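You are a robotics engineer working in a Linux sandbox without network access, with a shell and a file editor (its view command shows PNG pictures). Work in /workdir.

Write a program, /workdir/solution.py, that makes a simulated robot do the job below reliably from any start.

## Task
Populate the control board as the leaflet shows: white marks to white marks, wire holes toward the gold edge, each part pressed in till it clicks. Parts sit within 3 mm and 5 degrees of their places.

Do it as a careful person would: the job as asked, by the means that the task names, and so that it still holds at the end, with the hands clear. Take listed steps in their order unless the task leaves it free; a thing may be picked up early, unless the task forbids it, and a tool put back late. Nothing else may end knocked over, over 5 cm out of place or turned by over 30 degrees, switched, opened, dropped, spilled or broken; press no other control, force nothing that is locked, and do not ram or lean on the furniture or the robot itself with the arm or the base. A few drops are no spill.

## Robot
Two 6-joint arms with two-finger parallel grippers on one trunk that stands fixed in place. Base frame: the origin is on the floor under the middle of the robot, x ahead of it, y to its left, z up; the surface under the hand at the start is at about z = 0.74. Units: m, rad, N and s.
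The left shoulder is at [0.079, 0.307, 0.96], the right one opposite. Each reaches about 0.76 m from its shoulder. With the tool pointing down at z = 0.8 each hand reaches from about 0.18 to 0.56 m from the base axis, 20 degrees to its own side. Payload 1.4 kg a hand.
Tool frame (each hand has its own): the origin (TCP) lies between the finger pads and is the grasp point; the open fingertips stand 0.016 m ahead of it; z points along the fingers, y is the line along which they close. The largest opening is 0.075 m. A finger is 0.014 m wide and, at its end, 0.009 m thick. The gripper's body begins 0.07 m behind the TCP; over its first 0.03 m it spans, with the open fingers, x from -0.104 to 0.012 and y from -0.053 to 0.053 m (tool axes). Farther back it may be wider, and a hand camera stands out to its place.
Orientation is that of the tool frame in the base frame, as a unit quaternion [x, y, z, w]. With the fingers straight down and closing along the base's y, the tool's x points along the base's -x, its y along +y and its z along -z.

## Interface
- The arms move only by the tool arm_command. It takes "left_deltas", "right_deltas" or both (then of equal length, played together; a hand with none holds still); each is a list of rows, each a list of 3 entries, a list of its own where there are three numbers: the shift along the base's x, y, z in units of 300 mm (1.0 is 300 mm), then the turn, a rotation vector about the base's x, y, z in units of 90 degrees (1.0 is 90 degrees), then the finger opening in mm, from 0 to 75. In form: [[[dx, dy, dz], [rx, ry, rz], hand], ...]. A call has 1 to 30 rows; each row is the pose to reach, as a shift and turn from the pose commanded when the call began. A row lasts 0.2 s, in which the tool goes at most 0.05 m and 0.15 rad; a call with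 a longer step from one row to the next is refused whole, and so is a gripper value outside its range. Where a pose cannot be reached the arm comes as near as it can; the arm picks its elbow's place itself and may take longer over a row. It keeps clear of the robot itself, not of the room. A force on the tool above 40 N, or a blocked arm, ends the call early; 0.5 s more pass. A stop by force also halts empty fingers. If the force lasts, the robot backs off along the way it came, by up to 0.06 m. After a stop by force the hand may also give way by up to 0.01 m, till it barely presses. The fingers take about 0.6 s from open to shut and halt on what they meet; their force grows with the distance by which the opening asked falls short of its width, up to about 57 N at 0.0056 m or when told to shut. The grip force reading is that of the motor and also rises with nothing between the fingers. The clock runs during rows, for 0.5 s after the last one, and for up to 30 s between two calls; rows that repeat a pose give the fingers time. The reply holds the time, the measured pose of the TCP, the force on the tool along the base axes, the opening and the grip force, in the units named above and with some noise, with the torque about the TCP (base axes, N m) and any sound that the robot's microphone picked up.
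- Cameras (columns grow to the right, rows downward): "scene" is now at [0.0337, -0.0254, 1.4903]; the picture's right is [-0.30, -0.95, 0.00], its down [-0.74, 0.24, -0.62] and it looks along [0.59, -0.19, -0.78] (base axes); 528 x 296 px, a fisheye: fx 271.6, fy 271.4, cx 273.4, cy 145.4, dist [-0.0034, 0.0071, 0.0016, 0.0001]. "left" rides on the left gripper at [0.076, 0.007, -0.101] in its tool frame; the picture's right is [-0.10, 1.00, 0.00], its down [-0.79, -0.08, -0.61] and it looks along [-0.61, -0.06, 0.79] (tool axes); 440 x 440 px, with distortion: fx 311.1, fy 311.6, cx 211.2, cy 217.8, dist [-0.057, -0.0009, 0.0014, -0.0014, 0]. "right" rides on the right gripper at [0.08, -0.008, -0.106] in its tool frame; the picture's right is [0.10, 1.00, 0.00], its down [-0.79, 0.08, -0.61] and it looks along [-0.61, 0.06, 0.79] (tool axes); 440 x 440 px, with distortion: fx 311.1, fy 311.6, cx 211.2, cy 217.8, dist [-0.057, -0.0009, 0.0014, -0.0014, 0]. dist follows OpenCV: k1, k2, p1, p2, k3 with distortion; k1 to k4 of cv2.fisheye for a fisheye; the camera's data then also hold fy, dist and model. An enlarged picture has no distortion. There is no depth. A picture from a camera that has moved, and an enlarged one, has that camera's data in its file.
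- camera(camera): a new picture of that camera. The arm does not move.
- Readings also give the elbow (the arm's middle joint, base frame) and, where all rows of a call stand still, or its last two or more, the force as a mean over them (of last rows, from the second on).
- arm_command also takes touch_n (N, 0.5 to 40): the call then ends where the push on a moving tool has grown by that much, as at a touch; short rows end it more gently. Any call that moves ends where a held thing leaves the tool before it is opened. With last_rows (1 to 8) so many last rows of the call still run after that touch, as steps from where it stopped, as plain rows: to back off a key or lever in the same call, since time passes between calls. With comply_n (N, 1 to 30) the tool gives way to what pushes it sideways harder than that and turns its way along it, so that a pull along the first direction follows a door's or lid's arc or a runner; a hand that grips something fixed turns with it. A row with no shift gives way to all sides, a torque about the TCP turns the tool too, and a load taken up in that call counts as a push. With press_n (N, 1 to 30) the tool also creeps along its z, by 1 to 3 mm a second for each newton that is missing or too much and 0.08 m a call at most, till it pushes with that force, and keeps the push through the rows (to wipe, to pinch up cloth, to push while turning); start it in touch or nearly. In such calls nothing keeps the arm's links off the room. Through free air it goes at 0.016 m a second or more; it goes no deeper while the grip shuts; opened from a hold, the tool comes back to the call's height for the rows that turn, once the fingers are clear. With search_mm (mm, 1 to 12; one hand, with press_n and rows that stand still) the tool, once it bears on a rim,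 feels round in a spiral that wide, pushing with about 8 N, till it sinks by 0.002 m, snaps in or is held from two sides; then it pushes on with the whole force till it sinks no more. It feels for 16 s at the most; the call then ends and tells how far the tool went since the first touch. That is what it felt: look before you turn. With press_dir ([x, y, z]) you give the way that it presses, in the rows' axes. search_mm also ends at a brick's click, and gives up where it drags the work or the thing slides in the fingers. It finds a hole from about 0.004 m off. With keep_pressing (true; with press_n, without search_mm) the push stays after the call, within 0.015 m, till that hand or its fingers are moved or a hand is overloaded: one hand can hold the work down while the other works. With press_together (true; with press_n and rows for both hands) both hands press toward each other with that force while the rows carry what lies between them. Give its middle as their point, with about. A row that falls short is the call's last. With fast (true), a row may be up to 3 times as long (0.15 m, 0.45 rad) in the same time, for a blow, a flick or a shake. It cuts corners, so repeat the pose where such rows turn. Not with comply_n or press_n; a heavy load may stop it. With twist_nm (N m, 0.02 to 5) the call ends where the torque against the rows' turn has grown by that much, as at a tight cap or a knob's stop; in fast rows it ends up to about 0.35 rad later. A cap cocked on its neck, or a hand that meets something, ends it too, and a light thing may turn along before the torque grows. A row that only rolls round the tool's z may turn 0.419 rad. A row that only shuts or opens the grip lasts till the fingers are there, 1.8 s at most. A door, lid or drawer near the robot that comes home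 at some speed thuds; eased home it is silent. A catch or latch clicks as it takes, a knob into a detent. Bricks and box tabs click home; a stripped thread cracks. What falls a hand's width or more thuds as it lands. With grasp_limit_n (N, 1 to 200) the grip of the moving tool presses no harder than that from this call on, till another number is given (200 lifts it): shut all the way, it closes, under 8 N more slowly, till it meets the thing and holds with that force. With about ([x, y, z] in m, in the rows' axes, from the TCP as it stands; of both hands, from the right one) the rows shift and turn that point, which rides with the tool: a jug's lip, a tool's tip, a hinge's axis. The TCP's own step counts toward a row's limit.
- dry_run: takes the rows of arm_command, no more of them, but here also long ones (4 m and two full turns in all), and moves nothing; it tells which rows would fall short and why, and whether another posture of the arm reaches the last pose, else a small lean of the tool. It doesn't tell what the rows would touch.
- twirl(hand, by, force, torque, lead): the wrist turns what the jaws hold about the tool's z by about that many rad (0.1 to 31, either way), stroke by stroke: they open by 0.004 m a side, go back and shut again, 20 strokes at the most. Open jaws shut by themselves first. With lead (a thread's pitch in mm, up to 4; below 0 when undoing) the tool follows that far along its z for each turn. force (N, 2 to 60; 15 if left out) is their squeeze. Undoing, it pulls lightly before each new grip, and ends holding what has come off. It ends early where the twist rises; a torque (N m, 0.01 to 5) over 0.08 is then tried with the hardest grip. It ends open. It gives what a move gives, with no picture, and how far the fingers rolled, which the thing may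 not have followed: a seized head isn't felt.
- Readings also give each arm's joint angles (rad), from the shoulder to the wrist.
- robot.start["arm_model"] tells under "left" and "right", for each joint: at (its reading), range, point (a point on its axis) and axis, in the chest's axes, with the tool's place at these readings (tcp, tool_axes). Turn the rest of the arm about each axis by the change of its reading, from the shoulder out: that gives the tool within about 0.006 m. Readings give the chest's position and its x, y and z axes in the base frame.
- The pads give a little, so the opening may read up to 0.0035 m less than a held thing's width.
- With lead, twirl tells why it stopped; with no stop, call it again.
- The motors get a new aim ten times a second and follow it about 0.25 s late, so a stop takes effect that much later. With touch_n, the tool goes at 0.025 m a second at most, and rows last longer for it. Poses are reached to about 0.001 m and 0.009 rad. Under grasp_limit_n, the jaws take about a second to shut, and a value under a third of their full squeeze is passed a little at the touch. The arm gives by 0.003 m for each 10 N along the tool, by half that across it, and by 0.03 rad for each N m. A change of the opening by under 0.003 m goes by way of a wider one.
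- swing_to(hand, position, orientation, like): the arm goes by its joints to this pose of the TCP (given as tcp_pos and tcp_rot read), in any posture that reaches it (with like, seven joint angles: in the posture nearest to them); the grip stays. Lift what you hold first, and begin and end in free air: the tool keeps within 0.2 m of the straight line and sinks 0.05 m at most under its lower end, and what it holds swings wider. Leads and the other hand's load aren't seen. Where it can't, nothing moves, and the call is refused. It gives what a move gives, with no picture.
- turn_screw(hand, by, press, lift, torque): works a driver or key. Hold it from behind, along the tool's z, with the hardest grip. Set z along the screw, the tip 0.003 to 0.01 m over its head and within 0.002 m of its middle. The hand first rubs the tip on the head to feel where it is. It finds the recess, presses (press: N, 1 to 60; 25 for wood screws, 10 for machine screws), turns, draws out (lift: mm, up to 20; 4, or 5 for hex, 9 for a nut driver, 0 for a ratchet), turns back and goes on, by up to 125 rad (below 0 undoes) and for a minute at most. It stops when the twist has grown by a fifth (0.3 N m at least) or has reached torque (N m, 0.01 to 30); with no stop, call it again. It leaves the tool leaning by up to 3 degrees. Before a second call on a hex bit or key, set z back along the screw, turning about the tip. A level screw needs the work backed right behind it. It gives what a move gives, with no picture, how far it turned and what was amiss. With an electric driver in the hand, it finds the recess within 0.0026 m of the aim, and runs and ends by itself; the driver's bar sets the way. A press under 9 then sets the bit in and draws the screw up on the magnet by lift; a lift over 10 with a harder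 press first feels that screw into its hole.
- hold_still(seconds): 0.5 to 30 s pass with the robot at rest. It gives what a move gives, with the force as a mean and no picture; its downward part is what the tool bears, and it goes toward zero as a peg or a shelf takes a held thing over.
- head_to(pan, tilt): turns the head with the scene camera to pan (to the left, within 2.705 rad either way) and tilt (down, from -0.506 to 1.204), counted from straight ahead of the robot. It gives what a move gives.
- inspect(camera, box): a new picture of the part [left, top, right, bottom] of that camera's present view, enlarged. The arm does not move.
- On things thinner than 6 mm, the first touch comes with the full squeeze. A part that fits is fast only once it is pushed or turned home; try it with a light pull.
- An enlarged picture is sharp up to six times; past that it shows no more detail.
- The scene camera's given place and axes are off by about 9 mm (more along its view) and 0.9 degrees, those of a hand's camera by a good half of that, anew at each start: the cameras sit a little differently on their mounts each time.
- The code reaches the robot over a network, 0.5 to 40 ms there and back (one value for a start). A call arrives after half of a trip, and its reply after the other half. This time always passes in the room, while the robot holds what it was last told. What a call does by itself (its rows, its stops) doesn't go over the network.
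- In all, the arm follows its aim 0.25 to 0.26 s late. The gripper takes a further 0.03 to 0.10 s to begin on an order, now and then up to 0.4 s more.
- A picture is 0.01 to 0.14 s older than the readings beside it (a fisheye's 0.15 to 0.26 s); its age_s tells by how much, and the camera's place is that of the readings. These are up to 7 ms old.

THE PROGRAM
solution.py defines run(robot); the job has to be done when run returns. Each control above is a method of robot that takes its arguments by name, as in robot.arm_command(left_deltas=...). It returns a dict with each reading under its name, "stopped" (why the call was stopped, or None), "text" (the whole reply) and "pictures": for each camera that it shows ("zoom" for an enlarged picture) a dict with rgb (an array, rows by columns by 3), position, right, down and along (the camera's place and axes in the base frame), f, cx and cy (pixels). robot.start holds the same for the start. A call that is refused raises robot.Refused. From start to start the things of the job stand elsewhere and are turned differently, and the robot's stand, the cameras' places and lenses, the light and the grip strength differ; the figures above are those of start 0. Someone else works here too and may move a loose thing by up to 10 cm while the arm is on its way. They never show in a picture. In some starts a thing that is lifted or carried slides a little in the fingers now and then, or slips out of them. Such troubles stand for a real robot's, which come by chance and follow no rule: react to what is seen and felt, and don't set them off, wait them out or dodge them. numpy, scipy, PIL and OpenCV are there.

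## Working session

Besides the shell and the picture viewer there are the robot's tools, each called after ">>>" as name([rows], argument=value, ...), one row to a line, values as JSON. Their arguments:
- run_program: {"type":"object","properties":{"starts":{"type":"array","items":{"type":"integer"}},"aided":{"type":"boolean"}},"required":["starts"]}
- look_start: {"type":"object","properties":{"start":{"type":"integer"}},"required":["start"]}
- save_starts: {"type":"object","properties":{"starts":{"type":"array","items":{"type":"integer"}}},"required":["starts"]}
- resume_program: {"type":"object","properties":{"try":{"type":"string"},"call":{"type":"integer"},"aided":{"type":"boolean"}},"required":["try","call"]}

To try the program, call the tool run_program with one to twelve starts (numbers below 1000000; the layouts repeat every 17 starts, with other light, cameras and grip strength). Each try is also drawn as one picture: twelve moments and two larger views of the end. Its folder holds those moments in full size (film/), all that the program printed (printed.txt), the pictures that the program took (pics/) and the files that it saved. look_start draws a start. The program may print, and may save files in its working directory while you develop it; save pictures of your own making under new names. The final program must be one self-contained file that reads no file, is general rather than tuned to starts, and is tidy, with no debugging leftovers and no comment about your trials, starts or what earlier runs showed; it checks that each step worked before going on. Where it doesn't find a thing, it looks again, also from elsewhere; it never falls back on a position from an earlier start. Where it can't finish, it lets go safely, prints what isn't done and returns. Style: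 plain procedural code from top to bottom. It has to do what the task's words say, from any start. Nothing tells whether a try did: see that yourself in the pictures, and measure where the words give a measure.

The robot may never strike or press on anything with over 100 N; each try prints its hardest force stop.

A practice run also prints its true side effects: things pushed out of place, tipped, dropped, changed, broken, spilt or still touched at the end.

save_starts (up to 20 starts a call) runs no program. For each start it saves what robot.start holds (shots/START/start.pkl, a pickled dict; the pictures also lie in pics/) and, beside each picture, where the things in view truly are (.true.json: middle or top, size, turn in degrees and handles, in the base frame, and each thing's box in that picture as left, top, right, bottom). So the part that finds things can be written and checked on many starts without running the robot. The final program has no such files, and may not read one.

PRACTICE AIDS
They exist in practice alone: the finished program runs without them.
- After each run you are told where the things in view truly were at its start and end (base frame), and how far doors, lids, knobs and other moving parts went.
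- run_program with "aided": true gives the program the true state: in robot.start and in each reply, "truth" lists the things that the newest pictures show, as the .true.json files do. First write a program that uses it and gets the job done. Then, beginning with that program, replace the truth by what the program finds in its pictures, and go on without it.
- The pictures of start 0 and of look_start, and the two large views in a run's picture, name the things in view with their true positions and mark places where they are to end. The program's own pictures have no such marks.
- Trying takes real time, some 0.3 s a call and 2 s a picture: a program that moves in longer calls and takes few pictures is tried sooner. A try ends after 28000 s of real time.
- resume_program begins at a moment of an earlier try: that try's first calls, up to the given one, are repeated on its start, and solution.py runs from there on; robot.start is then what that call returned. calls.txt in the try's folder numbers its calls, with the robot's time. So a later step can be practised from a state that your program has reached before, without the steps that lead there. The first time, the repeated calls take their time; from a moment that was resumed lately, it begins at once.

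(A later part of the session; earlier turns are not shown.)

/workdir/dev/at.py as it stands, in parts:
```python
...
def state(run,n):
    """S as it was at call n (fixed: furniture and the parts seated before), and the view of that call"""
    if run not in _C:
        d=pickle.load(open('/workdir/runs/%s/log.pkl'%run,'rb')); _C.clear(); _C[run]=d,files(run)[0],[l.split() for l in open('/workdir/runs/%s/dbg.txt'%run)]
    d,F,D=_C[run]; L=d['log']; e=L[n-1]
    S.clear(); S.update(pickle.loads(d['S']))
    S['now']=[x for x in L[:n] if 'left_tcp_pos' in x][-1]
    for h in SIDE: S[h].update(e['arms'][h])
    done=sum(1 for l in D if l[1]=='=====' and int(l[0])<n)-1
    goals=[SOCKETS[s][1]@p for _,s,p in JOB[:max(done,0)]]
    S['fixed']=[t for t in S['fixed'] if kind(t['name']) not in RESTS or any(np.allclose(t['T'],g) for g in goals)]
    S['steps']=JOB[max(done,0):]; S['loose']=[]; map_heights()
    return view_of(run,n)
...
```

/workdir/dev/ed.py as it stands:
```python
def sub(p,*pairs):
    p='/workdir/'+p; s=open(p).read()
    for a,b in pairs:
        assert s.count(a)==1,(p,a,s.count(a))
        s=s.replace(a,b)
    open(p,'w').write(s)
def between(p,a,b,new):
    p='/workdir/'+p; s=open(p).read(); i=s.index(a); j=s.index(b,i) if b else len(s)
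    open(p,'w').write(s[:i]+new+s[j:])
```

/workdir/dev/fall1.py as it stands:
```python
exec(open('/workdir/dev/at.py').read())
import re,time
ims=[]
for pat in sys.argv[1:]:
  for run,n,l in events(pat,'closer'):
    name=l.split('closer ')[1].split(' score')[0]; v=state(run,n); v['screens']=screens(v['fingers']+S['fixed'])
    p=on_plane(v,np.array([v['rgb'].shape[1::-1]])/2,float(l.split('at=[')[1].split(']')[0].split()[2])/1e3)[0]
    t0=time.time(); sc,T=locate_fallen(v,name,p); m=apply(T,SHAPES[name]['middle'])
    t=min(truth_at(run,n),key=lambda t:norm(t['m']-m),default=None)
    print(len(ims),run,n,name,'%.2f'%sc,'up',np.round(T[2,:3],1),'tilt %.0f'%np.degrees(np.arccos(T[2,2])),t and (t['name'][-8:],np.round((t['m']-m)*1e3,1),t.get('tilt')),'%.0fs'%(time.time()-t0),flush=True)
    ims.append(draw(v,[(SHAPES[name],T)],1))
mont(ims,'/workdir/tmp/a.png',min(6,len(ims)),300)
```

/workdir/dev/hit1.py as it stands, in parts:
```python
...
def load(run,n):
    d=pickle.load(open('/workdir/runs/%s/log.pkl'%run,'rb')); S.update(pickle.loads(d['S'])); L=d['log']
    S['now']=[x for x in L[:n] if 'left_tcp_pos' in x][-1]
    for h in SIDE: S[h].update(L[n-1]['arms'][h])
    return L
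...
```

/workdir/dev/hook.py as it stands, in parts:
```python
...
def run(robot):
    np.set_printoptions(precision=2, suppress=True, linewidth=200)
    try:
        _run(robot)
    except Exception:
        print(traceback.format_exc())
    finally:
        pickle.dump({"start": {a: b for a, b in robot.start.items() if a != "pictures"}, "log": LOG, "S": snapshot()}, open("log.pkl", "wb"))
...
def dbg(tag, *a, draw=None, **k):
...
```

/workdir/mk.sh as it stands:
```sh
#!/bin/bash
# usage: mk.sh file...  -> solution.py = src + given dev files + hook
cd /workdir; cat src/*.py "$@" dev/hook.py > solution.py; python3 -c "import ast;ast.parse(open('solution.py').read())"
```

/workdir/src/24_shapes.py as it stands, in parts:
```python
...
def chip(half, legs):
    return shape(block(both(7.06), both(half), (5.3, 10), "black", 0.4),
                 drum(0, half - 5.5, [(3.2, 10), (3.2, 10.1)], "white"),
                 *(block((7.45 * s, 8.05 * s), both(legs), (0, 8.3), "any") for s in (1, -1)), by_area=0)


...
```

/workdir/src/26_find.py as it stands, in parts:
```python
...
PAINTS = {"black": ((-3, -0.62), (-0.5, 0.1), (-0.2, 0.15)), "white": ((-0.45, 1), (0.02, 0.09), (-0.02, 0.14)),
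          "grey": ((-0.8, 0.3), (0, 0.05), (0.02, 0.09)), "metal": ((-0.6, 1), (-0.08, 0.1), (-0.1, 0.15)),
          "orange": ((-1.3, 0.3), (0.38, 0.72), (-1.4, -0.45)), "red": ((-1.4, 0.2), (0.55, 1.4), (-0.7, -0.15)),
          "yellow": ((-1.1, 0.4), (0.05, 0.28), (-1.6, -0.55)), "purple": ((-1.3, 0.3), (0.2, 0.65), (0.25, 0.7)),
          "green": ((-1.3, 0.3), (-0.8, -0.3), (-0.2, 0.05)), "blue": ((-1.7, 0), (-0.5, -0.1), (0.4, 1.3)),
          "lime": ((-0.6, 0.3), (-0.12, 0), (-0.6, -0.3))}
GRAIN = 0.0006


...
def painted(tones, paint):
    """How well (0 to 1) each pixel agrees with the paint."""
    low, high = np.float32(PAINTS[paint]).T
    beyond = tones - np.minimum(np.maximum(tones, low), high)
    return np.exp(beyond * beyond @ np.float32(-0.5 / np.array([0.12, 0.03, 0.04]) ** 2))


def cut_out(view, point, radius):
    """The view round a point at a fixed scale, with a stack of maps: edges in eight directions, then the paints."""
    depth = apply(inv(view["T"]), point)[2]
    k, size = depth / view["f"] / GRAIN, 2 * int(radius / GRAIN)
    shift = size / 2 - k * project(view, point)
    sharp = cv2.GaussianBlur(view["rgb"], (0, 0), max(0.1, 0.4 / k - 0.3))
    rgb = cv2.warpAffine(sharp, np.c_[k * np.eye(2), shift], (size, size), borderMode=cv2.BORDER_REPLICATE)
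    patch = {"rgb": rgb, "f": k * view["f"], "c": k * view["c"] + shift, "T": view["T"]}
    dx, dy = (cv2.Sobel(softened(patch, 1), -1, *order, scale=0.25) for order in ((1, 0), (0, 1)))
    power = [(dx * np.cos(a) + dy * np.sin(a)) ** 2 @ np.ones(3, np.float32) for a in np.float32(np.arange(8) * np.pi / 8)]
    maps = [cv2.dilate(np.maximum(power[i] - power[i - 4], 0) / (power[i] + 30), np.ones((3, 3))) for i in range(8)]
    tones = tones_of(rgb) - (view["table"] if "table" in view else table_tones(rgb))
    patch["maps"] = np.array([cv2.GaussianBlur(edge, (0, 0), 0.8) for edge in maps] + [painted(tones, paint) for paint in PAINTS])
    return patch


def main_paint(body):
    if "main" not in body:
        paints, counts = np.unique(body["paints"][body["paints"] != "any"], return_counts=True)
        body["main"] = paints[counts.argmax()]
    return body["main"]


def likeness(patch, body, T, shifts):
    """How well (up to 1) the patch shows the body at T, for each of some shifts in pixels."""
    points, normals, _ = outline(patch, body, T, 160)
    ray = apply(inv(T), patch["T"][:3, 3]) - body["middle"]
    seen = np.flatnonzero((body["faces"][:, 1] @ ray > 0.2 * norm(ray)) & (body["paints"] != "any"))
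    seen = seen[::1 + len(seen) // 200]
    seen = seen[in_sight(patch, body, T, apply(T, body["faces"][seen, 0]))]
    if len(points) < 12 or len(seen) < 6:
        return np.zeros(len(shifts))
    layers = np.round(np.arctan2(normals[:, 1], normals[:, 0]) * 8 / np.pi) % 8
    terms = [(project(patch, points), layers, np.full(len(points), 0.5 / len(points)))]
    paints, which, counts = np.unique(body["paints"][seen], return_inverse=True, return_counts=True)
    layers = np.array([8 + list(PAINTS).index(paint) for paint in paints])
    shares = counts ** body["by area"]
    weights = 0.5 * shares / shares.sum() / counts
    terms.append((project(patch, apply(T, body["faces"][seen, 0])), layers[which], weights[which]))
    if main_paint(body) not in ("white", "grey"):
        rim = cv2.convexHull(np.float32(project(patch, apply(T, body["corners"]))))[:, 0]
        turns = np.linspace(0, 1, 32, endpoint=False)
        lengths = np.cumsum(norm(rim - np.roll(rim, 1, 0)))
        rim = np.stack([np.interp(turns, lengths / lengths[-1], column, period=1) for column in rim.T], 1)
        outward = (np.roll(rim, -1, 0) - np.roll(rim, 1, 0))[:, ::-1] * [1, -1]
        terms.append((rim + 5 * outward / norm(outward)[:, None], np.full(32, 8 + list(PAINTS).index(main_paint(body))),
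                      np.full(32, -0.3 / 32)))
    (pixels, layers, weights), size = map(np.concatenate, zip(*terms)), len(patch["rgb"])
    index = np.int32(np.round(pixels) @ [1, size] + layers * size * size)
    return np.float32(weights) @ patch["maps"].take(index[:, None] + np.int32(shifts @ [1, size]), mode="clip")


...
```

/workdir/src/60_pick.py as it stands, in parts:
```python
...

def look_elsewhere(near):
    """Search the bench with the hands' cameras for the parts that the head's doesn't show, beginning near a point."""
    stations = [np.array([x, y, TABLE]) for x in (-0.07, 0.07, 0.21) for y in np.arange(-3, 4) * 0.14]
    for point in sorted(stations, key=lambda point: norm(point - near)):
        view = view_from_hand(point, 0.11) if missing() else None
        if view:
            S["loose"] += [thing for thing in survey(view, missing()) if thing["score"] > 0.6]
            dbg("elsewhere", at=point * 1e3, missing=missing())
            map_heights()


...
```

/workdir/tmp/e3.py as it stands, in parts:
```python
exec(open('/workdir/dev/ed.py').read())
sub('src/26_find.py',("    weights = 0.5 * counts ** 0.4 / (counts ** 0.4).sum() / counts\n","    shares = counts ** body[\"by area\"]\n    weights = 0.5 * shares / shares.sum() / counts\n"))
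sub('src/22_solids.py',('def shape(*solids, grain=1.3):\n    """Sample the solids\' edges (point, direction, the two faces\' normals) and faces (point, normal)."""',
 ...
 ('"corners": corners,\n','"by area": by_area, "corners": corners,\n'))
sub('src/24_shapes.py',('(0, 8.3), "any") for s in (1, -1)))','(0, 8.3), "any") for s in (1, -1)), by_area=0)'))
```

View /workdir/tmp/a.png

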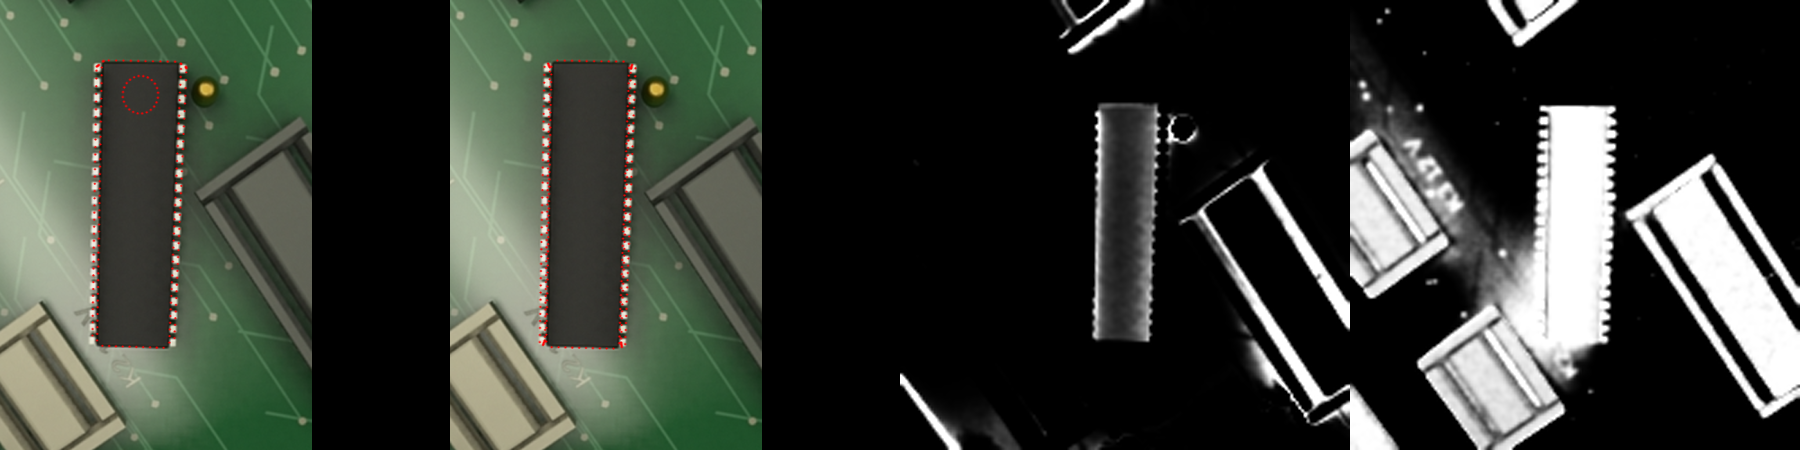

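```bash
cd /workdir && cat > tmp/e4.py <<'E'
exec(open('/workdir/dev/ed.py').read())
sub('src/26_find.py',
 ("GRAIN = 0.0006\n", "LAYERS = {paint: 8 + i for i, paint in enumerate([*PAINTS, \"mark\"])}\nGRAIN = 0.0006\n"),
 ('''edges in eight directions, then the paints."""''','''edges in eight directions, paints, bright marks."""'''),
 ('''    patch["maps"] = np.array([cv2.GaussianBlur(edge, (0, 0), 0.8) for edge in maps] + [painted(tones, paint) for paint in PAINTS])
''','''    marks = np.minimum(cv2.morphologyEx(tones[..., 0], cv2.MORPH_TOPHAT, np.ones((17, 17))) / 0.6, 1)
    patch["maps"] = np.array([*(cv2.GaussianBlur(edge, (0, 0), 0.8) for edge in maps), *(painted(tones, paint) for paint in PAINTS), marks])
'''),
 ("np.array([8 + list(PAINTS).index(paint) for paint in paints])","np.array([LAYERS[paint] for paint in paints])"),
 ("np.full(32, 8 + list(PAINTS).index(main_paint(body))),\n                      np.full","np.full(32, LAYERS[main_paint(body)]), np.full"))
sub('src/24_shapes.py',('(3.2, 10.1)], "white")','(3.2, 10.1)], "mark")'))
E
python3 tmp/e4.py; OMP_NUM_THREADS=1 python3 dev/fall1.py '030*'; python3 - <<'E'
import pickle,numpy as np
for s in (1,9,13):
  L=pickle.load(open('/workdir/runs/028_start%d/log.pkl'%s,'rb'))['log']
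  for h in ('left','right'):
    o=[]
    for e in L:
        t=e['arms'][h].get('table')
        if t is not None and (not o or o[-1]!=round(float(t[0]),2)): o.append(round(float(t[0]),2))
    print(s,h,o)
E
cat dev/sv1.py | head -20
```

```text
0 030_start11 89 long chip 0.69 up [-0.  -0.1 -1. ] tilt 175 ('ong chip', array([-0.5, -0.5, -1.6]), 180) 3s
1 030_start3 86 long chip 0.85 up [ 0. -0.  1.] tilt 1 ('ong chip', array([-0.5, -0.3, -0.1]), 0) 3s
2 030_start6 216 capacitor 0.85 up [-0.   1.  -0.1] tilt 95 ('apacitor', array([-0.3, -0.5, -0.9]), 94) 1s
3 030_start7 196 capacitor 0.84 up [-0.1  0.9  0.4] tilt 67 ('apacitor', array([-0.7, -0.3, -0.8]), 110) 1s
1 left [4.92, 4.83, 4.96, 4.94, 4.84, 4.95, 5.03, 4.84, 5.04, 4.98, 4.9, 4.93]
1 right [4.74, 4.7, 4.72, 4.75, 4.74, 4.72, 4.79, 4.65, 4.77, 4.82, 4.76, 4.75]
9 left [4.57, 4.8, 4.72, 4.83, 4.86, 4.75, 4.77, 4.82, 4.85]
9 right [4.9, 4.82, 4.71, 4.84, 4.63, 4.78, 4.7, 4.99, 4.57, 4.87, 4.8, 4.82, 4.78]
13 left [4.96, 5.07, 4.98, 4.95, 4.97, 4.83, 4.8, 4.84, 5.1, 4.85, 4.9, 4.99, 4.83, 5.05]
13 right [4.98, 4.94, 4.9, 4.78, 4.91, 4.93, 4.9, 4.95, 4.9, 4.82]
exec(open('/workdir/dev/col2.py').read().split("if __name__")[0])
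import time
ims=[]
for s in map(int,sys.argv[1:]):
    t0=time.time()
    V=[viewof(w,w['T']) for w in SV[s]['views']]
    S['fixed']=[dict(name='frame',T=np.eye(4))]; S['loose']=[]
    W=stitched(V[1:9]); L=find_leaflet(W); S['fixed'].append(dict(name='leaflet',T=L))
    racks=survey(W,['capacitor rack','fuse rack']); S['fixed']+=racks; t1=time.time()
    F=survey(W,[j[0] for j in JOB])
    msg=[]
    for t in SV[s]['things']:
        n=model_name(t['name']); c=[f for f in F if f['name']==n and norm(middle_of(f)-t['centre'])<0.003]
        if not c: msg.append('MISS '+n); continue
        a=np.degrees(gap(true_pose(t,-1 if 'fuse' in n else 1),c[0]['T'])[:3])
        if 'relay' in n or n=='display': a[2]=(a[2]+90)%180-90
        if n in ROUND: a[2]=0
        if norm(a)>3: msg.append('ANG %s %s'%(n,a))
    print(s,len(F),'%.1f %.1f s'%(t1-t0,time.time()-t1),[(r['name'][:3],np.round(r['T'][:2,3]*1e3,1).tolist(),round(float(r['score']),2)) for r in racks],'min',min((round(float(f['score']),2),f['name']) for f in F),msg,flush=True)
    ims.append(cv2.resize(draw(V[-1],[(SHAPES['leaflet'],L)],4),(400,400),interpolation=cv2.INTER_AREA))
```

```bash
cd /workdir && ./mk.sh && (OMP_NUM_THREADS=1 timeout 560 python3 dev/sv1.py 0 1 2 3 4 5 6 7 8 > tmp/p1.txt 2>&1 &  OMP_NUM_THREADS=1 timeout 560 python3 dev/sv1.py 9 10 11 12 13 14 15 16 > tmp/p2.txt 2>&1; wait); cat tmp/p1.txt tmp/p2.txt | sed 's/\[(.cap.*min/min/; s/\[(.fus.*min/min/' | cut -c1-150
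```

```text
0 17 2.2 12.2 s min (0.76, 'black relay') []
1 17 1.9 10.2 s min (0.84, 'green plug') []
2 17 2.2 25.9 s min (0.76, 'grey plug') []
3 17 2.2 15.9 s min (0.8, 'green plug') []
4 17 3.4 13.0 s min (0.86, 'black relay') []
5 17 2.4 12.5 s min (0.86, 'spacer') []
6 17 2.3 11.5 s min (0.86, 'green plug') []
7 17 2.1 10.3 s min (0.83, 'green plug') []
8 17 1.7 23.2 s min (0.75, 'grey plug') []
9 17 2.1 12.5 s min (0.87, 'capacitor') []
10 17 2.3 12.3 s min (0.86, 'spacer') []
11 17 2.2 12.2 s min (0.85, 'grey plug') []
12 17 2.1 13.3 s min (0.8, 'green plug') []
13 17 2.6 14.8 s min (0.84, 'yellow fuse') []
14 17 2.7 16.1 s min (0.73, 'black relay') []
15 17 2.2 13.6 s min (0.8, 'black relay') []
16 17 1.8 11.0 s min (0.81, 'green plug') []
```

>>> run_program(starts=[6,7,11,3], aided=true)

```text
start 6: the program ran to its end; ended at 2215 s after 1392 calls; force stops 0; side effects: none; picture: runs/031_start6/film.png
truly, at the start (base frame, m): long chip middle [0.429, 0.459, 0.745], turned -145.0 degrees; short chip middle [0.261, 0.429, 0.745], turned -34.0 degrees; round blue capacitor middle [0.38, -0.11, 0.767], turned -144.0 degrees; round blue capacitor middle [0.38, -0.16, 0.767], turned -144.0 degrees; round blue capacitor middle [0.38, -0.21, 0.767], turned -144.0 degrees; black plug-in relay middle [0.244, 0.322, 0.755], turned -75.0 degrees; orange plug-in relay middle [0.537, 0.508, 0.755], turned 77.0 degrees; black plug-in relay middle [0.545, 0.228, 0.755], turned 7.0 degrees; red plug-in fuse middle [0.223, -0.067, 0.743], turned -164.0 degrees; yellow plug-in fuse middle [0.205, 0.006, 0.743], turned 100.0 degrees; purple plug-in fuse middle [0.247, -0.202, 0.743], turned -61.0 degrees; green terminal plug middle [0.536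, -0.001, 0.751], turned -86.0 degrees; grey terminal plug middle [0.218, -0.245, 0.751], turned -81.0 degrees; white spacer middle [0.392, -0.065, 0.754], turned -77.0 degrees; white spacer middle [0.421, -0.25, 0.754], turned 81.0 degrees; display module middle [0.478, 0.359, 0.745], turned -102.0 degrees
truly, at the end (base frame, m): long chip middle [0.34, 0.188, 0.762], turned -90.0 degrees; short chip middle [0.34, 0.098, 0.762], turned -90.0 degrees; round blue capacitor middle [0.288, 0.144, 0.767], turned -90.0 degrees; round blue capacitor middle [0.288, 0.208, 0.767], turned -90.0 degrees; black plug-in relay middle [0.244, 0.322, 0.755], turned -75.0 degrees; orange plug-in relay middle [0.398, 0.174, 0.772], turned 90.0 degrees; orange plug-in relay middle [0.398, 0.129, 0.773], turned -90.0 degrees; black plug-in relay middle [0.371, 0.199, 0.77], turned -90.0 degrees; red plug-in fuse middle [0.223, -0.067, 0.743], turned -164.0 degrees; green terminal plug middle [0.536, -0.001, 0.751], turned -86.0 degrees; grey terminal plug middle [0.218, -0.245, 0.751], turned -81.0 degrees; display module middle [0.478, 0.359, 0.745], turned -102.0 degrees
Not done: capacitor
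Not done: black relay
Traceback (most recent call last):
  File "solution.py", line 1953, in run
    _run(robot)
    ~~~~^^^^^^^
  File "solution.py", line 1913, in run
    if place(name, goal):
       ~~~~~^^^^^^^^^^^^
  File "solution.py", line 1877, in place
    hand = take(name, goal, failed)
  File "solution.py", line 1869, in take
    look_again(middle_of(thing))
    ~~~~~~~~~~^^^^^^^^^^^^^^^^^^
  File "solution.py", line 1438, in look_again
    name, view = thing["name"], view_from_hand(middle_of(thing), SHAPES[thing["name"]]["radius"] + 0.03)
                                ~~~~~~~~~~~~~~^^^^^^^^^^^^^^^^^^^^^^^^^^^^^^^^^^^^^^^^^^^^^^^^^^^^^^^^^^
  File "solution.py", line 1404, in view_from_hand
    set_fingers(hand, 75)
    ~~~~~~~~~~~^^^^^^^^^^
  File "solution.py", line 1124, in set_fingers
    return command(hand, [S[hand]["aim"]], **options)
  File "solution.py", line 1018, in command
    reply = call("arm_command", **rows_to(hand, rows[first:first + 25]), comply_n=30, **options)
  File "solution.py", line 1935, in call
    if t - T0 > LIMIT: raise RuntimeError("dev time limit")
                       ^^^^^^^^^^^^^^^^^^^^^^^^^^^^^^^^^^^^
RuntimeError: dev time limit

start 7: the program ran to its end; ended at 2304 s after 1809 calls; force stops 0; side effects: none; picture: runs/031_start7/film.png
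truly, at the start (base frame, m): long chip middle [0.458, 0.326, 0.745], turned -180.0 degrees; short chip middle [0.536, 0.28, 0.745], turned 95.0 degrees; round blue capacitor middle [0.48, -0.26, 0.767], turned -144.0 degrees; round blue capacitor middle [0.48, -0.31, 0.767], turned -144.0 degrees; round blue capacitor middle [0.48, -0.36, 0.767], turned -144.0 degrees; orange plug-in relay middle [0.323, 0.016, 0.755], turned -62.0 degrees; orange plug-in relay middle [0.634, -0.124, 0.755], turned 95.0 degrees; black plug-in relay middle [0.392, 0.227, 0.755], turned -178.0 degrees; yellow plug-in fuse middle [0.429, -0.23, 0.743], turned 110.0 degrees; purple plug-in fuse middle [0.574, -0.1, 0.743], turned 107.0 degrees; green terminal plug middle [0.576, -0.337, 0.751], turned -158.0 degrees; display module middle [0.601, 0.038, 0.745], turned -68.0 degrees; control board middle [0.44, -0.03, 0.763], turned -90.0 degrees
truly, at the end (base frame, m): long chip middle [0.44, 0.038, 0.763], turned -90.0 degrees; short chip middle [0.44, -0.053, 0.762], turned -90.0 degrees; round blue capacitor middle [0.388, -0.007, 0.766], turned -90.0 degrees; round blue capacitor middle [0.388, -0.07, 0.767], turned -90.0 degrees; round blue capacitor middle [0.388, 0.058, 0.767], turned -90.0 degrees; black plug-in relay middle [0.448, 0.183, 0.755], turned 3.0 degrees; orange plug-in relay middle [0.498, 0.023, 0.772], turned 90.0 degrees; orange plug-in relay middle [0.634, -0.124, 0.755], turned 95.0 degrees; black plug-in relay middle [0.341, 0.191, 0.755], turned 30.0 degrees; red plug-in fuse middle [0.626, -0.223, 0.743], turned 78.0 degrees; purple plug-in fuse middle [0.574, -0.1, 0.743], turned 107.0 degrees; green terminal plug middle [0.576, -0.337, 0.751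], turned -158.0 degrees; grey terminal plug middle [0.594, -0.151, 0.751], turned -14.0 degrees; display module middle [0.601, 0.038, 0.745], turned -68.0 degrees; control board middle [0.44, -0.03, 0.763], turned -90.0 degrees; leaflet middle [0.814, 0.002, 0.873], turned -86.0 degrees
Not done: black relay
Traceback (most recent call last):
  File "solution.py", line 1953, in run
    _run(robot)
    ~~~~^^^^^^^
  File "solution.py", line 1913, in run
    if place(name, goal):
       ~~~~~^^^^^^^^^^^^
  File "solution.py", line 1890, in place
    if holds(hand) and seating_pose(hand, goal) is not None and seat(hand, seating_pose(hand, goal)):
                                                                ~~~~^^^^^^^^^^^^^^^^^^^^^^^^^^^^^^^^
  File "solution.py", line 1802, in seat
    rise(hand, 0.035)
    ~~~~^^^^^^^^^^^^^
  File "solution.py", line 1113, in rise
    glide(hand, tool_at(hand, lifted(hand, joints(hand), level)), 0.01)
    ~~~~~^^^^^^^^^^^^^^^^^^^^^^^^^^^^^^^^^^^^^^^^^^^^^^^^^^^^^^^^^^^^^^
  File "solution.py", line 1097, in glide
    return follow(hand, [joints_for(hand, nudge(start, share * gap(start, T))) for share in (0.25, 0.5, 0.75, 1)], pace, free)
  File "solution.py", line 1047, in follow
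    if not command(hand, aims):
           ~~~~~~~^^^^^^^^^^^^
  File "solution.py", line 1018, in command
    reply = call("arm_command", **rows_to(hand, rows[first:first + 25]), comply_n=30, **options)
  File "solution.py", line 1935, in call
    if t - T0 > LIMIT: raise RuntimeError("dev time limit")
                       ^^^^^^^^^^^^^^^^^^^^^^^^^^^^^^^^^^^^
RuntimeError: dev time limit

start 11: the program ran to its end; ended at 2072 s after 902 calls; force stops 0; side effects: cb relay3 on the floor; cb fuse0 is still touched; picture: runs/031_start11/film.png
truly, at the start (base frame, m): long chip middle [0.268, 0.201, 0.745], turned 104.0 degrees; short chip middle [0.28, 0.27, 0.745], turned -79.0 degrees; round blue capacitor middle [0.38, -0.21, 0.767], turned -144.0 degrees; round blue capacitor middle [0.38, -0.26, 0.767], turned -144.0 degrees; round blue capacitor middle [0.38, -0.31, 0.767], turned -144.0 degrees; black plug-in relay middle [0.344, 0.378, 0.755], turned -21.0 degrees; orange plug-in relay middle [0.317, 0.432, 0.755], turned -5.0 degrees; orange plug-in relay middle [0.574, 0.266, 0.755], turned -5.0 degrees; black plug-in relay middle [0.338, 0.3, 0.755], turned 179.0 degrees; red plug-in fuse middle [0.437, -0.364, 0.743], turned -27.0 degrees; yellow plug-in fuse middle [0.484, -0.01, 0.743], turned -8.0 degrees; purple plug-in fuse middle [0.537, -0.075, 0.743], turned 175.0 degrees; green terminal plug middle [0.228, -0.171, 0.751], turned -165.0 degrees; grey terminal plug middle [0.53, -0.241, 0.751], turned -9.0 degrees; white spacer middle [0.547, 0.076, 0.754], turned -113.0 degrees; white spacer middle [0.383, 0.216, 0.754], turned -28.0 degrees
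truly, at the end (base frame, m): long chip middle [0.365, 0.058, 0.761], turned -93.0 degrees; short chip middle [0.322, -0.042, 0.761], turned -90.0 degrees; round blue capacitor middle [0.288, 0.043, 0.767], turned -90.0 degrees; round blue capacitor middle [0.288, -0.021, 0.766], turned -90.0 degrees; round blue capacitor middle [0.288, 0.107, 0.768], turned -90.0 degrees; black plug-in relay middle [0.398, 0.119, 0.772], turned -90.0 degrees; orange plug-in relay middle [0.317, 0.432, 0.755], turned -5.0 degrees; orange plug-in relay middle [0.398, 0.028, 0.772], turned -90.0 degrees; red plug-in fuse middle [0.327, -0.08, 0.776], turned 90.0 degrees; yellow plug-in fuse middle [0.506, 0.025, 0.743], turned -3.0 degrees; purple plug-in fuse middle [0.537, -0.075, 0.743], turned 175.0 degrees; green terminal plug middle [0.228, -0.171, 0.751], turned -165.0 degrees; grey terminal plug middle [0.53, -0.241, 0.751], turned -9.0 degrees; white spacer middle [0.547, 0.076, 0.754], turned -113.0 degrees; display module middle [0.512, 0.279, 0.745], turned 91.0 degrees; control board middle [0.34, 0.02, 0.763], turned -90.0 degrees
Not done: long chip
Not done: short chip
Not done: orange relay
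Not done: black relay
Traceback (most recent call last):
  File "solution.py", line 1953, in run
    _run(robot)
    ~~~~^^^^^^^
  File "solution.py", line 1913, in run
    if place(name, goal):
       ~~~~~^^^^^^^^^^^^
  File "solution.py", line 1890, in place
    if holds(hand) and seating_pose(hand, goal) is not None and seat(hand, seating_pose(hand, goal)):
                                                                ~~~~^^^^^^^^^^^^^^^^^^^^^^^^^^^^^^^^
  File "solution.py", line 1798, in seat
    if not insert(hand, goal) and holds(hand):
           ~~~~~~^^^^^^^^^^^^
  File "solution.py", line 1746, in insert
    T = line_up(hand, at(x, y, 0) @ goal)
  File "solution.py", line 1698, in line_up
    settle(hand, raised(T, entry + 0.003), 0.001, 0.0015, 3)
    ~~~~~~^^^^^^^^^^^^^^^^^^^^^^^^^^^^^^^^^^^^^^^^^^^^^^^^^^
  File "solution.py", line 1103, in settle
    glide(hand, T)
    ~~~~~^^^^^^^^^
  File "solution.py", line 1097, in glide
    return follow(hand, [joints_for(hand, nudge(start, share * gap(start, T))) for share in (0.25, 0.5, 0.75, 1)], pace, free)
  File "solution.py", line 1047, in follow
    if not command(hand, aims):
           ~~~~~~~^^^^^^^^^^^^
  File "solution.py", line 1018, in command
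    reply = call("arm_command", **rows_to(hand, rows[first:first + 25]), comply_n=30, **options)
  File "solution.py", line 1935, in call
    if t - T0 > LIMIT: raise RuntimeError("dev time limit")
                       ^^^^^^^^^^^^^^^^^^^^^^^^^^^^^^^^^^^^
RuntimeError: dev time limit

start 3: the program ran to its end; ended at 2178 s after 1035 calls; force stops 0; side effects: cb fuse2 on the floor; picture: runs/031_start3/film.png
truly, at the start (base frame, m): long chip middle [0.348, 0.223, 0.745], turned -39.0 degrees; short chip middle [0.349, 0.393, 0.745], turned 177.0 degrees; round blue capacitor middle [0.48, -0.21, 0.767], turned -144.0 degrees; round blue capacitor middle [0.48, -0.26, 0.767], turned -144.0 degrees; round blue capacitor middle [0.48, -0.31, 0.767], turned -144.0 degrees; black plug-in relay middle [0.662, 0.138, 0.755], turned 72.0 degrees; orange plug-in relay middle [0.52, 0.28, 0.755], turned 111.0 degrees; orange plug-in relay middle [0.583, 0.123, 0.755], turned 120.0 degrees; black plug-in relay middle [0.602, -0.048, 0.755], turned 1.0 degrees; red plug-in fuse middle [0.411, -0.413, 0.743], turned -173.0 degrees; yellow plug-in fuse middle [0.427, -0.175, 0.743], turned -98.0 degrees; purple plug-in fuse middle [0.349, -0.429, 0.743], turned -151.0 degrees; green terminal plug middle [0.64, -0.22, 0.751], turned 95.0 degrees; white spacer middle [0.65, -0.153, 0.754], turned -93.0 degrees; white spacer middle [0.519, -0.165, 0.754], turned -106.0 degrees; display module middle [0.559, 0.433, 0.745], turned -55.0 degrees
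truly, at the end (base frame, m): long chip middle [0.362, 0.112, 0.761], turned -90.0 degrees; short chip middle [0.44, -0.002, 0.762], turned -89.0 degrees; round blue capacitor middle [0.388, 0.044, 0.766], turned -90.0 degrees; round blue capacitor middle [0.388, -0.02, 0.766], turned -90.0 degrees; round blue capacitor middle [0.388, 0.108, 0.767], turned -90.0 degrees; black plug-in relay middle [0.498, 0.12, 0.772], turned 90.0 degrees; orange plug-in relay middle [0.498, 0.075, 0.772], turned 90.0 degrees; orange plug-in relay middle [0.498, 0.029, 0.772], turned 90.0 degrees; black plug-in relay middle [0.498, -0.017, 0.772], turned -90.0 degrees; red plug-in fuse middle [0.428, -0.079, 0.767], turned 90.0 degrees; yellow plug-in fuse middle [0.401, -0.079, 0.767], turned 90.0 degrees; purple plug-in fuse middle [0.264, -0.016, 0.01], turned 44.0 degrees; green terminal plug middle [0.64, -0.22, 0.751], turned 95.0 degrees; grey terminal plug middle [0.517, -0.369, 0.751], turned -47.0 degrees; white spacer middle [0.65, -0.153, 0.754], turned -93.0 degrees; white spacer middle [0.519, -0.165, 0.754], turned -106.0 degrees
Not done: long chip
Traceback (most recent call last):
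  File "solution.py", line 1953, in run
    _run(robot)
    ~~~~^^^^^^^
  File "solution.py", line 1913, in run
    if place(name, goal):
       ~~~~~^^^^^^^^^^^^
  File "solution.py", line 1877, in place
    hand = take(name, goal, failed)
  File "solution.py", line 1859, in take
    look_again(goal[:3, 3])
    ~~~~~~~~~~^^^^^^^^^^^^^
  File "solution.py", line 1438, in look_again
    name, view = thing["name"], view_from_hand(middle_of(thing), SHAPES[thing["name"]]["radius"] + 0.03)
                                ~~~~~~~~~~~~~~^^^^^^^^^^^^^^^^^^^^^^^^^^^^^^^^^^^^^^^^^^^^^^^^^^^^^^^^^^
  File "solution.py", line 1404, in view_from_hand
    set_fingers(hand, 75)
    ~~~~~~~~~~~^^^^^^^^^^
  File "solution.py", line 1124, in set_fingers
    return command(hand, [S[hand]["aim"]], **options)
  File "solution.py", line 1018, in command
    reply = call("arm_command", **rows_to(hand, rows[first:first + 25]), comply_n=30, **options)
  File "solution.py", line 1935, in call
    if t - T0 > LIMIT: raise RuntimeError("dev time limit")
                       ^^^^^^^^^^^^^^^^^^^^^^^^^^^^^^^^^^^^
RuntimeError: dev time limit
```

```bash
cd /workdir && sed -i 's/        print(traceback.format_exc())/        print(traceback.format_exc()[-250:]); dbg("CRASH", traceback.format_exc().replace("\\n", " | "))/' dev/hook.py && cat > dev/r.py <<'E'
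import sys,re
# r.py RUN_start [a b]: compact story of the parts that were dropped or lost
L=open('/workdir/runs/%s/dbg.txt'%sys.argv[1]).read().split('\n')[:-1]
a,b=(int(x) for x in sys.argv[2:4]) if len(sys.argv)>2 else (0,1e9)
parts=[]
for l in L:
    if l.split()[1]=='=====': parts.append([])
    if parts and a<=int(l.split()[0])<=b: parts[-1].append(l)
for P in parts:
    if len(sys.argv)<3 and not any(l.split()[1] in('DROP','LOST','drag') for l in P): continue
    out=[];prev=''
    for l in P:
        w=l.split(); k=w[1]; t=re.sub(r'\s+',' ',l.split(k,1)[1]).replace('[ ','[').strip()
        t=re.sub(r'(-?\d+)\.\d*(?=[ \]])',r'\1',t) if k in('DROP','drag','choice','set') else t
        g=lambda n: re.search(n+r'=(\[[^]]*\]|\S+)',t).group(1)
        if k=='=====': out.append('\n%s %s:'%(w[0],t))
        elif k=='DROP': out.append('DROP@%s'%w[0])
        elif k=='survey': out.append('\n   %s survey%s'%(w[0],re.sub(r"[ ']",'',t).replace('[]','')))
        elif k=='closer': out.append('closer(%s %s %s up%s)'%(t.split(' score')[0][:9],g('score'),g('at'),g('up')))
        elif k=='truth' and prev=='closer': out.append('T(%s tilt%s)'%(g('off_est'),g('tilt')))
        elif k=='choice': out.append('pick@%s(%s c%s t%s w%s)'%(w[0],w[2][0],g('cost'),g('tilt'),g('width')))
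        elif k=='seen': out.append('seen%s'%g('score'))
        elif k=='shut': out.append('shut%s'%g('gap'))
        elif k=='drag': out.append('DRAG@%s(%s after%s %s)'%(w[0],w[2][0],g('after'),g('shift')))
        elif k=='no': out.append('NOCHOICE')
        elif k=='elsewhere': out.append('e')
        elif k=='layover': out.append('lay' if 'None' not in t else 'NOLAY')
        elif k=='left': out.append('OK' if 'True' in t else 'NOCLICK')
        elif k=='stands': out.append('stands%s'%g('score'))
        elif k in('LOST','thumb','wiggle','pivot'): out.append(k)
        elif k=='!' and 'snap' not in t: out.append('!'+t[:12]+t.split('):')[-1][:22])
        prev=k
    txt=' '.join(out); ls=txt.split('\n')
    print('\n'.join(x[:260] for x in ls[1:7]+(['   ... %d more'%(len(ls)-8),ls[-1]] if len(ls)>8 else ls[7:])))
E
python3 dev/r.py 031_start6;  python3 dev/r.py 031_start7
```

```text
200 capacitor: pick@201(r c3 t40 w18) seen0.86 shut16.40 DROP@213 !thud None []thud None [] LOST 
   226 survey[capacitor] e e e e e e e e e e e e e e e e e e e e e pick@321(r c3 t35 w18) seen0.86 shut16.60 lay pick@337(r c1 t-10 w18) seen0.89 shut16.10 OK
665 black relay: pick@666(l c0 t-0 w28) seen0.93 shut26.60 DROP@674 LOST 
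   686 survey[(blackrelay,0.67)] closer(black rel 0.69 [31.9 -226. 13.5] up[0.3 -0. 1. ]) T([20.1 41. -15.5] tilt0) DRAG@727(r after0 [-11 4 0 ]) seen0.59 
   747 survey[(blackrelay,0.67)] closer(black rel 0.66 [29.6 -226.4 13.9] up[0.1 -0.1 1. ]) T([22.4 41.4 -15.9] tilt0) pick@789(r c1 t-31 w21) seen0.40 
   803 survey[(blackrelay,0.7)] closer(black rel 0.63 [36.3 -225.7 13.7] up[-0.3 -0.2 0.9]) T([15.7 40.7 -15.7] tilt0) pick@841(r c3 t-39 w28) seen0.43 
   855 survey[(blackrelay,0.67)] closer(black rel 0.61 [35.5 -226. 13.9] up[-0.3 -0.2 0.9]) T([16.5 41. -15.9] tilt0) NOCHOICE 
   869 survey[(blackrelay,0.68)] closer(black rel 0.64 [31.1 -226.5 13.8] up[0. -0.2 1. ]) T([20.9 41.5 -15.8] tilt0) pick@902(r c1 t-29 w21) seen0.43 
   ... 6 more
   1185 survey[(blackrelay,0.67)] closer(black rel 0.63 [29.1 -226.8 13.9] up[-0. -0.1 1. ]) T([22.9 41.8 -15.9] tilt0)
165 capacitor: pick@170(r c3 t35 w18) seen0.83 shut15.80 lay pick@186(r c1 t-25 w18) seen0.85 shut16.10 lay pick@200(r c1 t-10 w18) seen0.86 shut16.90 DROP@208 LOST 
   221 survey[(capacitor,0.67)] closer(capacitor 0.87 [-25. 73.3 10.1] up[-0. 1. -0.1]) T([0. -0.3 -1.1] tilt115) DRAG@226(l after2 [8 -47 0 ]) seen0.82 
   255 survey[(capacitor,0.64)] closer(capacitor 0.87 [-20.5 44. 10.1] up[-0. 1. -0.1]) T([-0.5 -0. -2.1] tilt117) DRAG@261(l after2 [-2 -11 0 ]) seen0.80 
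   283 survey[(capacitor,0.65)] closer(capacitor 0.87 [-20.8 41.7 9.8] up[0. 1. -0.1]) T([-0.2 -0.7 -1.8] tilt117) DRAG@289(l after2 [2 -11 0 ]) seen0.80 
   311 survey[(capacitor,0.64)] closer(capacitor 0.86 [-20.3 39.8 10.1] up[-0.1 1. -0.1]) T([-0.7 -0.8 -2.1] tilt117) DRAG@317(l after2 [-6 -10 0 ]) seen0.81 
   341 survey[(capacitor,0.64)] closer(capacitor 0.88 [-28.4 36.7 9.7] up[-0. 1. -0.1]) T([-0.6 0.3 -1.7] tilt171) pick@347(l c4 t-46 w18) seen0.76 shut16.60 lay pick@364(l c1 t-35 w18) seen0.79 shut16.40 OK
473 black relay: pick@474(l c0 t-5 w21) seen0.93 shut19.90 DROP@486 LOST 
   499 survey pick@500(l c0 t-10 w28) seen0.95 shut26.70 wiggle wiggle wiggle wiggle wiggle wiggle lay pick@616(l c0 t-5 w21) seen0.97 shut19.50 wiggle wiggle wiggle wiggle wiggle wiggle lay pick@746(l c0 t-5 w21) seen0.95 shut19.70 wiggle wiggle wiggle wiggle
1721 orange relay: pick@1722(l c0 t-15 w28) seen0.95 shut26.70 DROP@1732 LOST 
   1745 survey[(orangerelay,0.88)] closer(orange re 0.91 [23.6 71.9 13. ] up[0.8 -0. 0.6]) T([0.4 0.1 1. ] tilt52) pick@1750(l c1 t-59 w28) seen0.62 pick@1755(l c2 t-59 w28) seen0.63 shut26.70 lay pick@1777(l c0 t-15 w28) seen0.97 shut26.50
```

```bash
cd /workdir && python3 dev/r.py 031_start11;  python3 dev/r.py 031_start3
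```

```text
61 long chip: pick@62(l c1 t10 w16) seen0.92 shut14.80 DROP@71 LOST 
   84 survey[(longchip,0.76)] closer(long chip 0.71 [27.4 40.6 5.6] up[0.1 0. -1. ]) T([-0.4 0.4 -0.6] tilt180) NOCHOICE 
   97 survey[(longchip,0.77)] closer(long chip 0.80 [27.9 41.3 5.2] up[0. 0. -1.]) T([-0.9 -0.3 -0.2] tilt180) NOCHOICE 
   110 survey[(longchip,0.76)] closer(long chip 0.71 [27.7 40.8 5.1] up[0. -0. -1.]) T([-0.7 0.2 -0.1] tilt180) NOCHOICE 
   123 survey[(longchip,0.77)] closer(long chip 0.68 [27.5 40.4 5.6] up[-0.1 0. -1. ]) T([-0.5 0.6 -0.6] tilt180) NOCHOICE 
   136 survey[(longchip,0.76)] closer(long chip 0.52 [48.5 39.3 10.3] up[0.1 0.1 1. ]) T([-21.5 1.7 -5.3] tilt180) pick@141(l c0 t6 w16) seen0.52 pick@147(l c0 t6 w16) seen0.55 pick@152(l c1 t21 w16) seen0.47 
   ... 4 more
   219 survey[(longchip,0.76)] closer(long chip 0.53 [48.2 39.4 10.8] up[-0. 0.1 1. ]) T([-21.2 1.6 -5.8] tilt180)
223 short chip: pick@224(l c0 t9 w16) seen0.92 shut14.90 DROP@233 LOST 
   246 survey[(shortchip,0.75)] closer(short chi 0.72 [28.5 48.8 6.8] up[-0.1 0.1 -1. ]) T([-1.5 -7.8 -1.8] tilt180) NOCHOICE 
   259 survey[(shortchip,0.74)] closer(short chi 0.77 [28. 48.5 6.3] up[0. 0.1 -1. ]) T([-1. -7.5 -1.3] tilt180) NOCHOICE 
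   272 survey[(shortchip,0.74)] closer(short chi 0.66 [28. 47. 6.8] up[0. -0.1 -1. ]) T([-1. -6. -1.8] tilt180) NOCHOICE 
   285 survey[(shortchip,0.74)] closer(short chi 0.65 [40.6 37.6 24.9] up[0.1 0.1 1. ]) T([-13.6 3.4 -19.9] tilt180) pick@290(l c0 t8 w16) seen0.58 pick@296(l c1 t23 w16) seen0.61 pick@302(l c0 t8 w16) seen0.56 pick@308(l c0 t8 w16) seen0.59 shut0.00 
   327 survey[(shortchip,0.75)] closer(short chi 0.69 [28. 48.1 5.3] up[-0.1 0. -1. ]) T([-1. -7.1 -0.3] tilt180) NOCHOICE 
   ... 1 more
   353 survey[(shortchip,0.75)] closer(short chi 0.64 [40.1 39.2 25.7] up[0.1 0.3 0.9]) T([-13.1 1.8 -20.7] tilt180) pick@359(l c0 t13 w16) seen0.59 pick@365(l c1 t28 w16) seen0.64
370 capacitor: pick@371(r c3 t35 w18) seen0.83 shut16.20 lay pick@391(r c1 t-10 w18) seen0.89 shut16.50 DROP@400 LOST 
   413 survey[(capacitor,0.84)] closer(capacitor 0.86 [-78. 29. 10.] up[-0.5 0.8 -0.1]) T([-0. -0. -1.] tilt154) pick@418(r c3 t-45 w18) seen0.71 shut16.00 wiggle OK
689 black relay: pick@690(l c0 t-0 w21) seen0.93 shut19.80 DROP@698 LOST 
   711 survey pick@712(r c0 t-15 w21) seen0.73 shut23.60 
   733 survey[(blackrelay,0.72)] !thud None []thud None [] closer(black rel 0.63 [28. 47.4 14.4] up[0.1 1. 0.1]) T([-3. -6.4 -9.4] tilt180) DRAG@740(r after5 [-4 23 0 ]) seen0.58 pick@750(r c5 t-9 w21) seen0.54 DRAG@756(r after5 [-12 -20 0 ]) seen0.62 
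   782 survey[(blackrelay,0.69)] closer(black rel 0.58 [39.1 -225.5 14. ] up[-0.3 -0.1 1. ]) T([-151.1 34.5 -19. ] tilt0) pick@786(r c0 t9 w28) seen0.59 shut0.10 
   805 survey[(blackrelay,0.69)] closer(black rel 0.48 [39.3 -223.9 13.9] up[0. 0. 1.]) T([-151.3 32.9 -18.9] tilt0) e NOCHOICE 
   821 survey[(blackrelay,0.66)] closer(black rel 0.55 [41.1 -222.1 13.8] up[-0.1 0. 1. ]) T([-153.1 31.1 -18.8] tilt0) pick@825(r c0 t6 w28) seen0.54 pick@829(r c0 t6 w28) seen0.61 shut0.00 
   846 survey[(blackrelay,0.69)] closer(black rel 0.61 [34. -224.1 13.4] up[0.1 0. 1. ]) T([-146. 33.1 -18.4] tilt0) pick@850(r c0 t-8 w21) seen0.50 pick@855(r c0 t4 w28) seen0.51 pick@859(r c0 t-8 w21) seen0.50
60 long chip: pick@61(l c0 t0 w16) seen0.92 shut14.70 DROP@69 LOST 
   82 survey[(greenplug,0.76),(longchip,0.74)] closer(long chip 0.82 [-76.7 92.6 5.9] up[-0. 0. -1.]) T([-0.3 0.4 -0.9] tilt180) NOCHOICE 
   95 survey[(greenplug,0.75),(longchip,0.74)] closer(long chip 0.73 [-76.7 93.1 6.9] up[0. 0.1 -1. ]) T([-0.3 -0.1 -1.9] tilt180) NOCHOICE 
   108 survey[(longchip,0.76),(greenplug,0.75)] closer(long chip 0.70 [-76.6 92.8 5.4] up[-0. -0. -1.]) T([-0.4 0.2 -0.4] tilt180) NOCHOICE 
   121 survey[(greenplug,0.75),(longchip,0.75)] closer(long chip 0.81 [-76.6 92.8 5.2] up[-0. 0. -1.]) T([-0.4 0.2 -0.2] tilt180) NOCHOICE 
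   134 survey[(longchip,0.75),(greenplug,0.75)] closer(long chip 0.77 [-76.6 92.8 5. ] up[-0. -0. -1.]) T([-0.4 0.2 -0. ] tilt180) NOCHOICE 
   ... 6 more
   225 survey[(greenplug,0.75),(longchip,0.74)] closer(long chip 0.84 [-76.6 92.9 5.3] up[0. 0. -1.]) T([-0.4 0.1 -0.3] tilt180)
431 orange relay: pick@432(l c0 t-10 w28) seen0.96 shut26.60 DROP@440 LOST 
   452 survey[(orangerelay,0.89),(greenplug,0.75)] closer(orange re 0.92 [26.9 61.5 12. ] up[-1. -0. 0.3]) T([0.1 -0.5 0. ] tilt74) pick@458(l c3 t-39 w28) seen0.92 shut26.90 lay pick@474(l c0 t-10 w28) seen0.97 shut26.40 OK
700 purple fuse: pick@701(r c4 t-0 w19) seen0.92 shut17.80 lay pick@716(r c1 t15 w19) seen0.92 shut17.60 pivot DROP@751 !thud None []thud None [] LOST 
   763 survey[(greenplug,0.76)][purplefuse] closer(green plu 0.81 [64.5 33.4 44.8] up[-0.3 -0.9 0.1]) T([-6.5 21.6 -28.8] tilt2) e e e e e e e e e e e e e e e e e e e e e NOCHOICE 
   872 survey[(greenplug,0.76)][purplefuse] e e e e e e e e e e e e e e NOCHOICE 
   950 survey[(greenplug,0.76)][purplefuse] closer(green plu 0.44 [58.4 30.9 44.3] up[0.3 1. 0. ]) T([-0.4 -21.9 -28.3] tilt0) e e e e e e e e e e e e e e NOCHOICE 
   1035 survey[(greenplug,0.77)][purplefuse]
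```

```bash
cd /workdir && for d in runs/02[0-8]_start* runs/03[01]_start*; do [ -f $d/dbg.txt ] && awk -v d=${d#runs/} '$2=="====="{p=$3" "$4; dr=0} $2=="DROP"{dr=1} ($2=="LOST"&&!dr)||/left the tool/{print d,p,$1,substr($0,index($0,$2),70)}' $d/dbg.txt; done | cut -c1-140; cat > dev/slip1.py <<'E'
import glob,pickle,re,numpy as np,os
for d in sorted(glob.glob('/workdir/runs/02[78]_start*')):
    cur='';out=[]
    for l in open(d+'/dbg.txt'):
        w=l.split()
        if w[1]=='=====': cur=''.join(x[:3] for x in w[2:])
        if w[1]=='shut': first=True
        if w[1]=='pivot': piv=True
        if w[1]=='grasp':
            ch=[float(x) for x in re.findall(r'-?[\d.]+(?:e[-+]\d+)?',l.split('change=')[1])]
            m=np.hypot(ch[3],ch[5])
            if (m>3.2 or abs(ch[1])>120) and 'fus' not in cur: out.append('%s@%s(x%.0f z%.0f p%.0f)'%(cur,w[0],ch[3],ch[5],ch[1]))
    print(os.path.basename(d),' '.join(out))
E
python3 dev/slip1.py
```

```text
021_start7 capacitor  1124 ! None stopped in row 21 (right hand): the held thing left the tool; t
021_start7 capacitor  1125 LOST
023_start10 red fuse 212 ! None stopped in row 5 (right hand): the held thing left the tool; th
027_start0 purple fuse 559 ! None stopped in row 12 (right hand): the held thing left the tool; t
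027_start0 purple fuse 560 LOST
027_start7 red fuse 447 LOST
028_start13 yellow fuse 434 ! None stopped in row 4 (left hand): the held thing left the tool; the
028_start4 capacitor  239 ! None stopped in row 5 (right hand): the held thing left the tool; th
027_start0 
027_start11 
027_start3 blarel@379(x1 z-6 p213)
027_start7 blarel@394(x2 z-3 p32)
028_start1 
028_start10 
028_start12 
028_start13 
028_start14 greplu@686(x1 z-3 p-8)
028_start15 cap@255(x0 z-3 p-6) blarel@423(x-3 z-5 p-236)
028_start16 dis@842(x3 z-1 p2)
028_start2 lonchi@71(x0 z-5 p18) orarel@372(x-3 z-4 p-238) orarel@404(x3 z-0 p148)
028_start4 blarel@384(x-2 z1 p329)
028_start5 
028_start8 cap@176(x-1 z-3 p6) orarel@351(x-1 z4 p-32)
028_start9 
```

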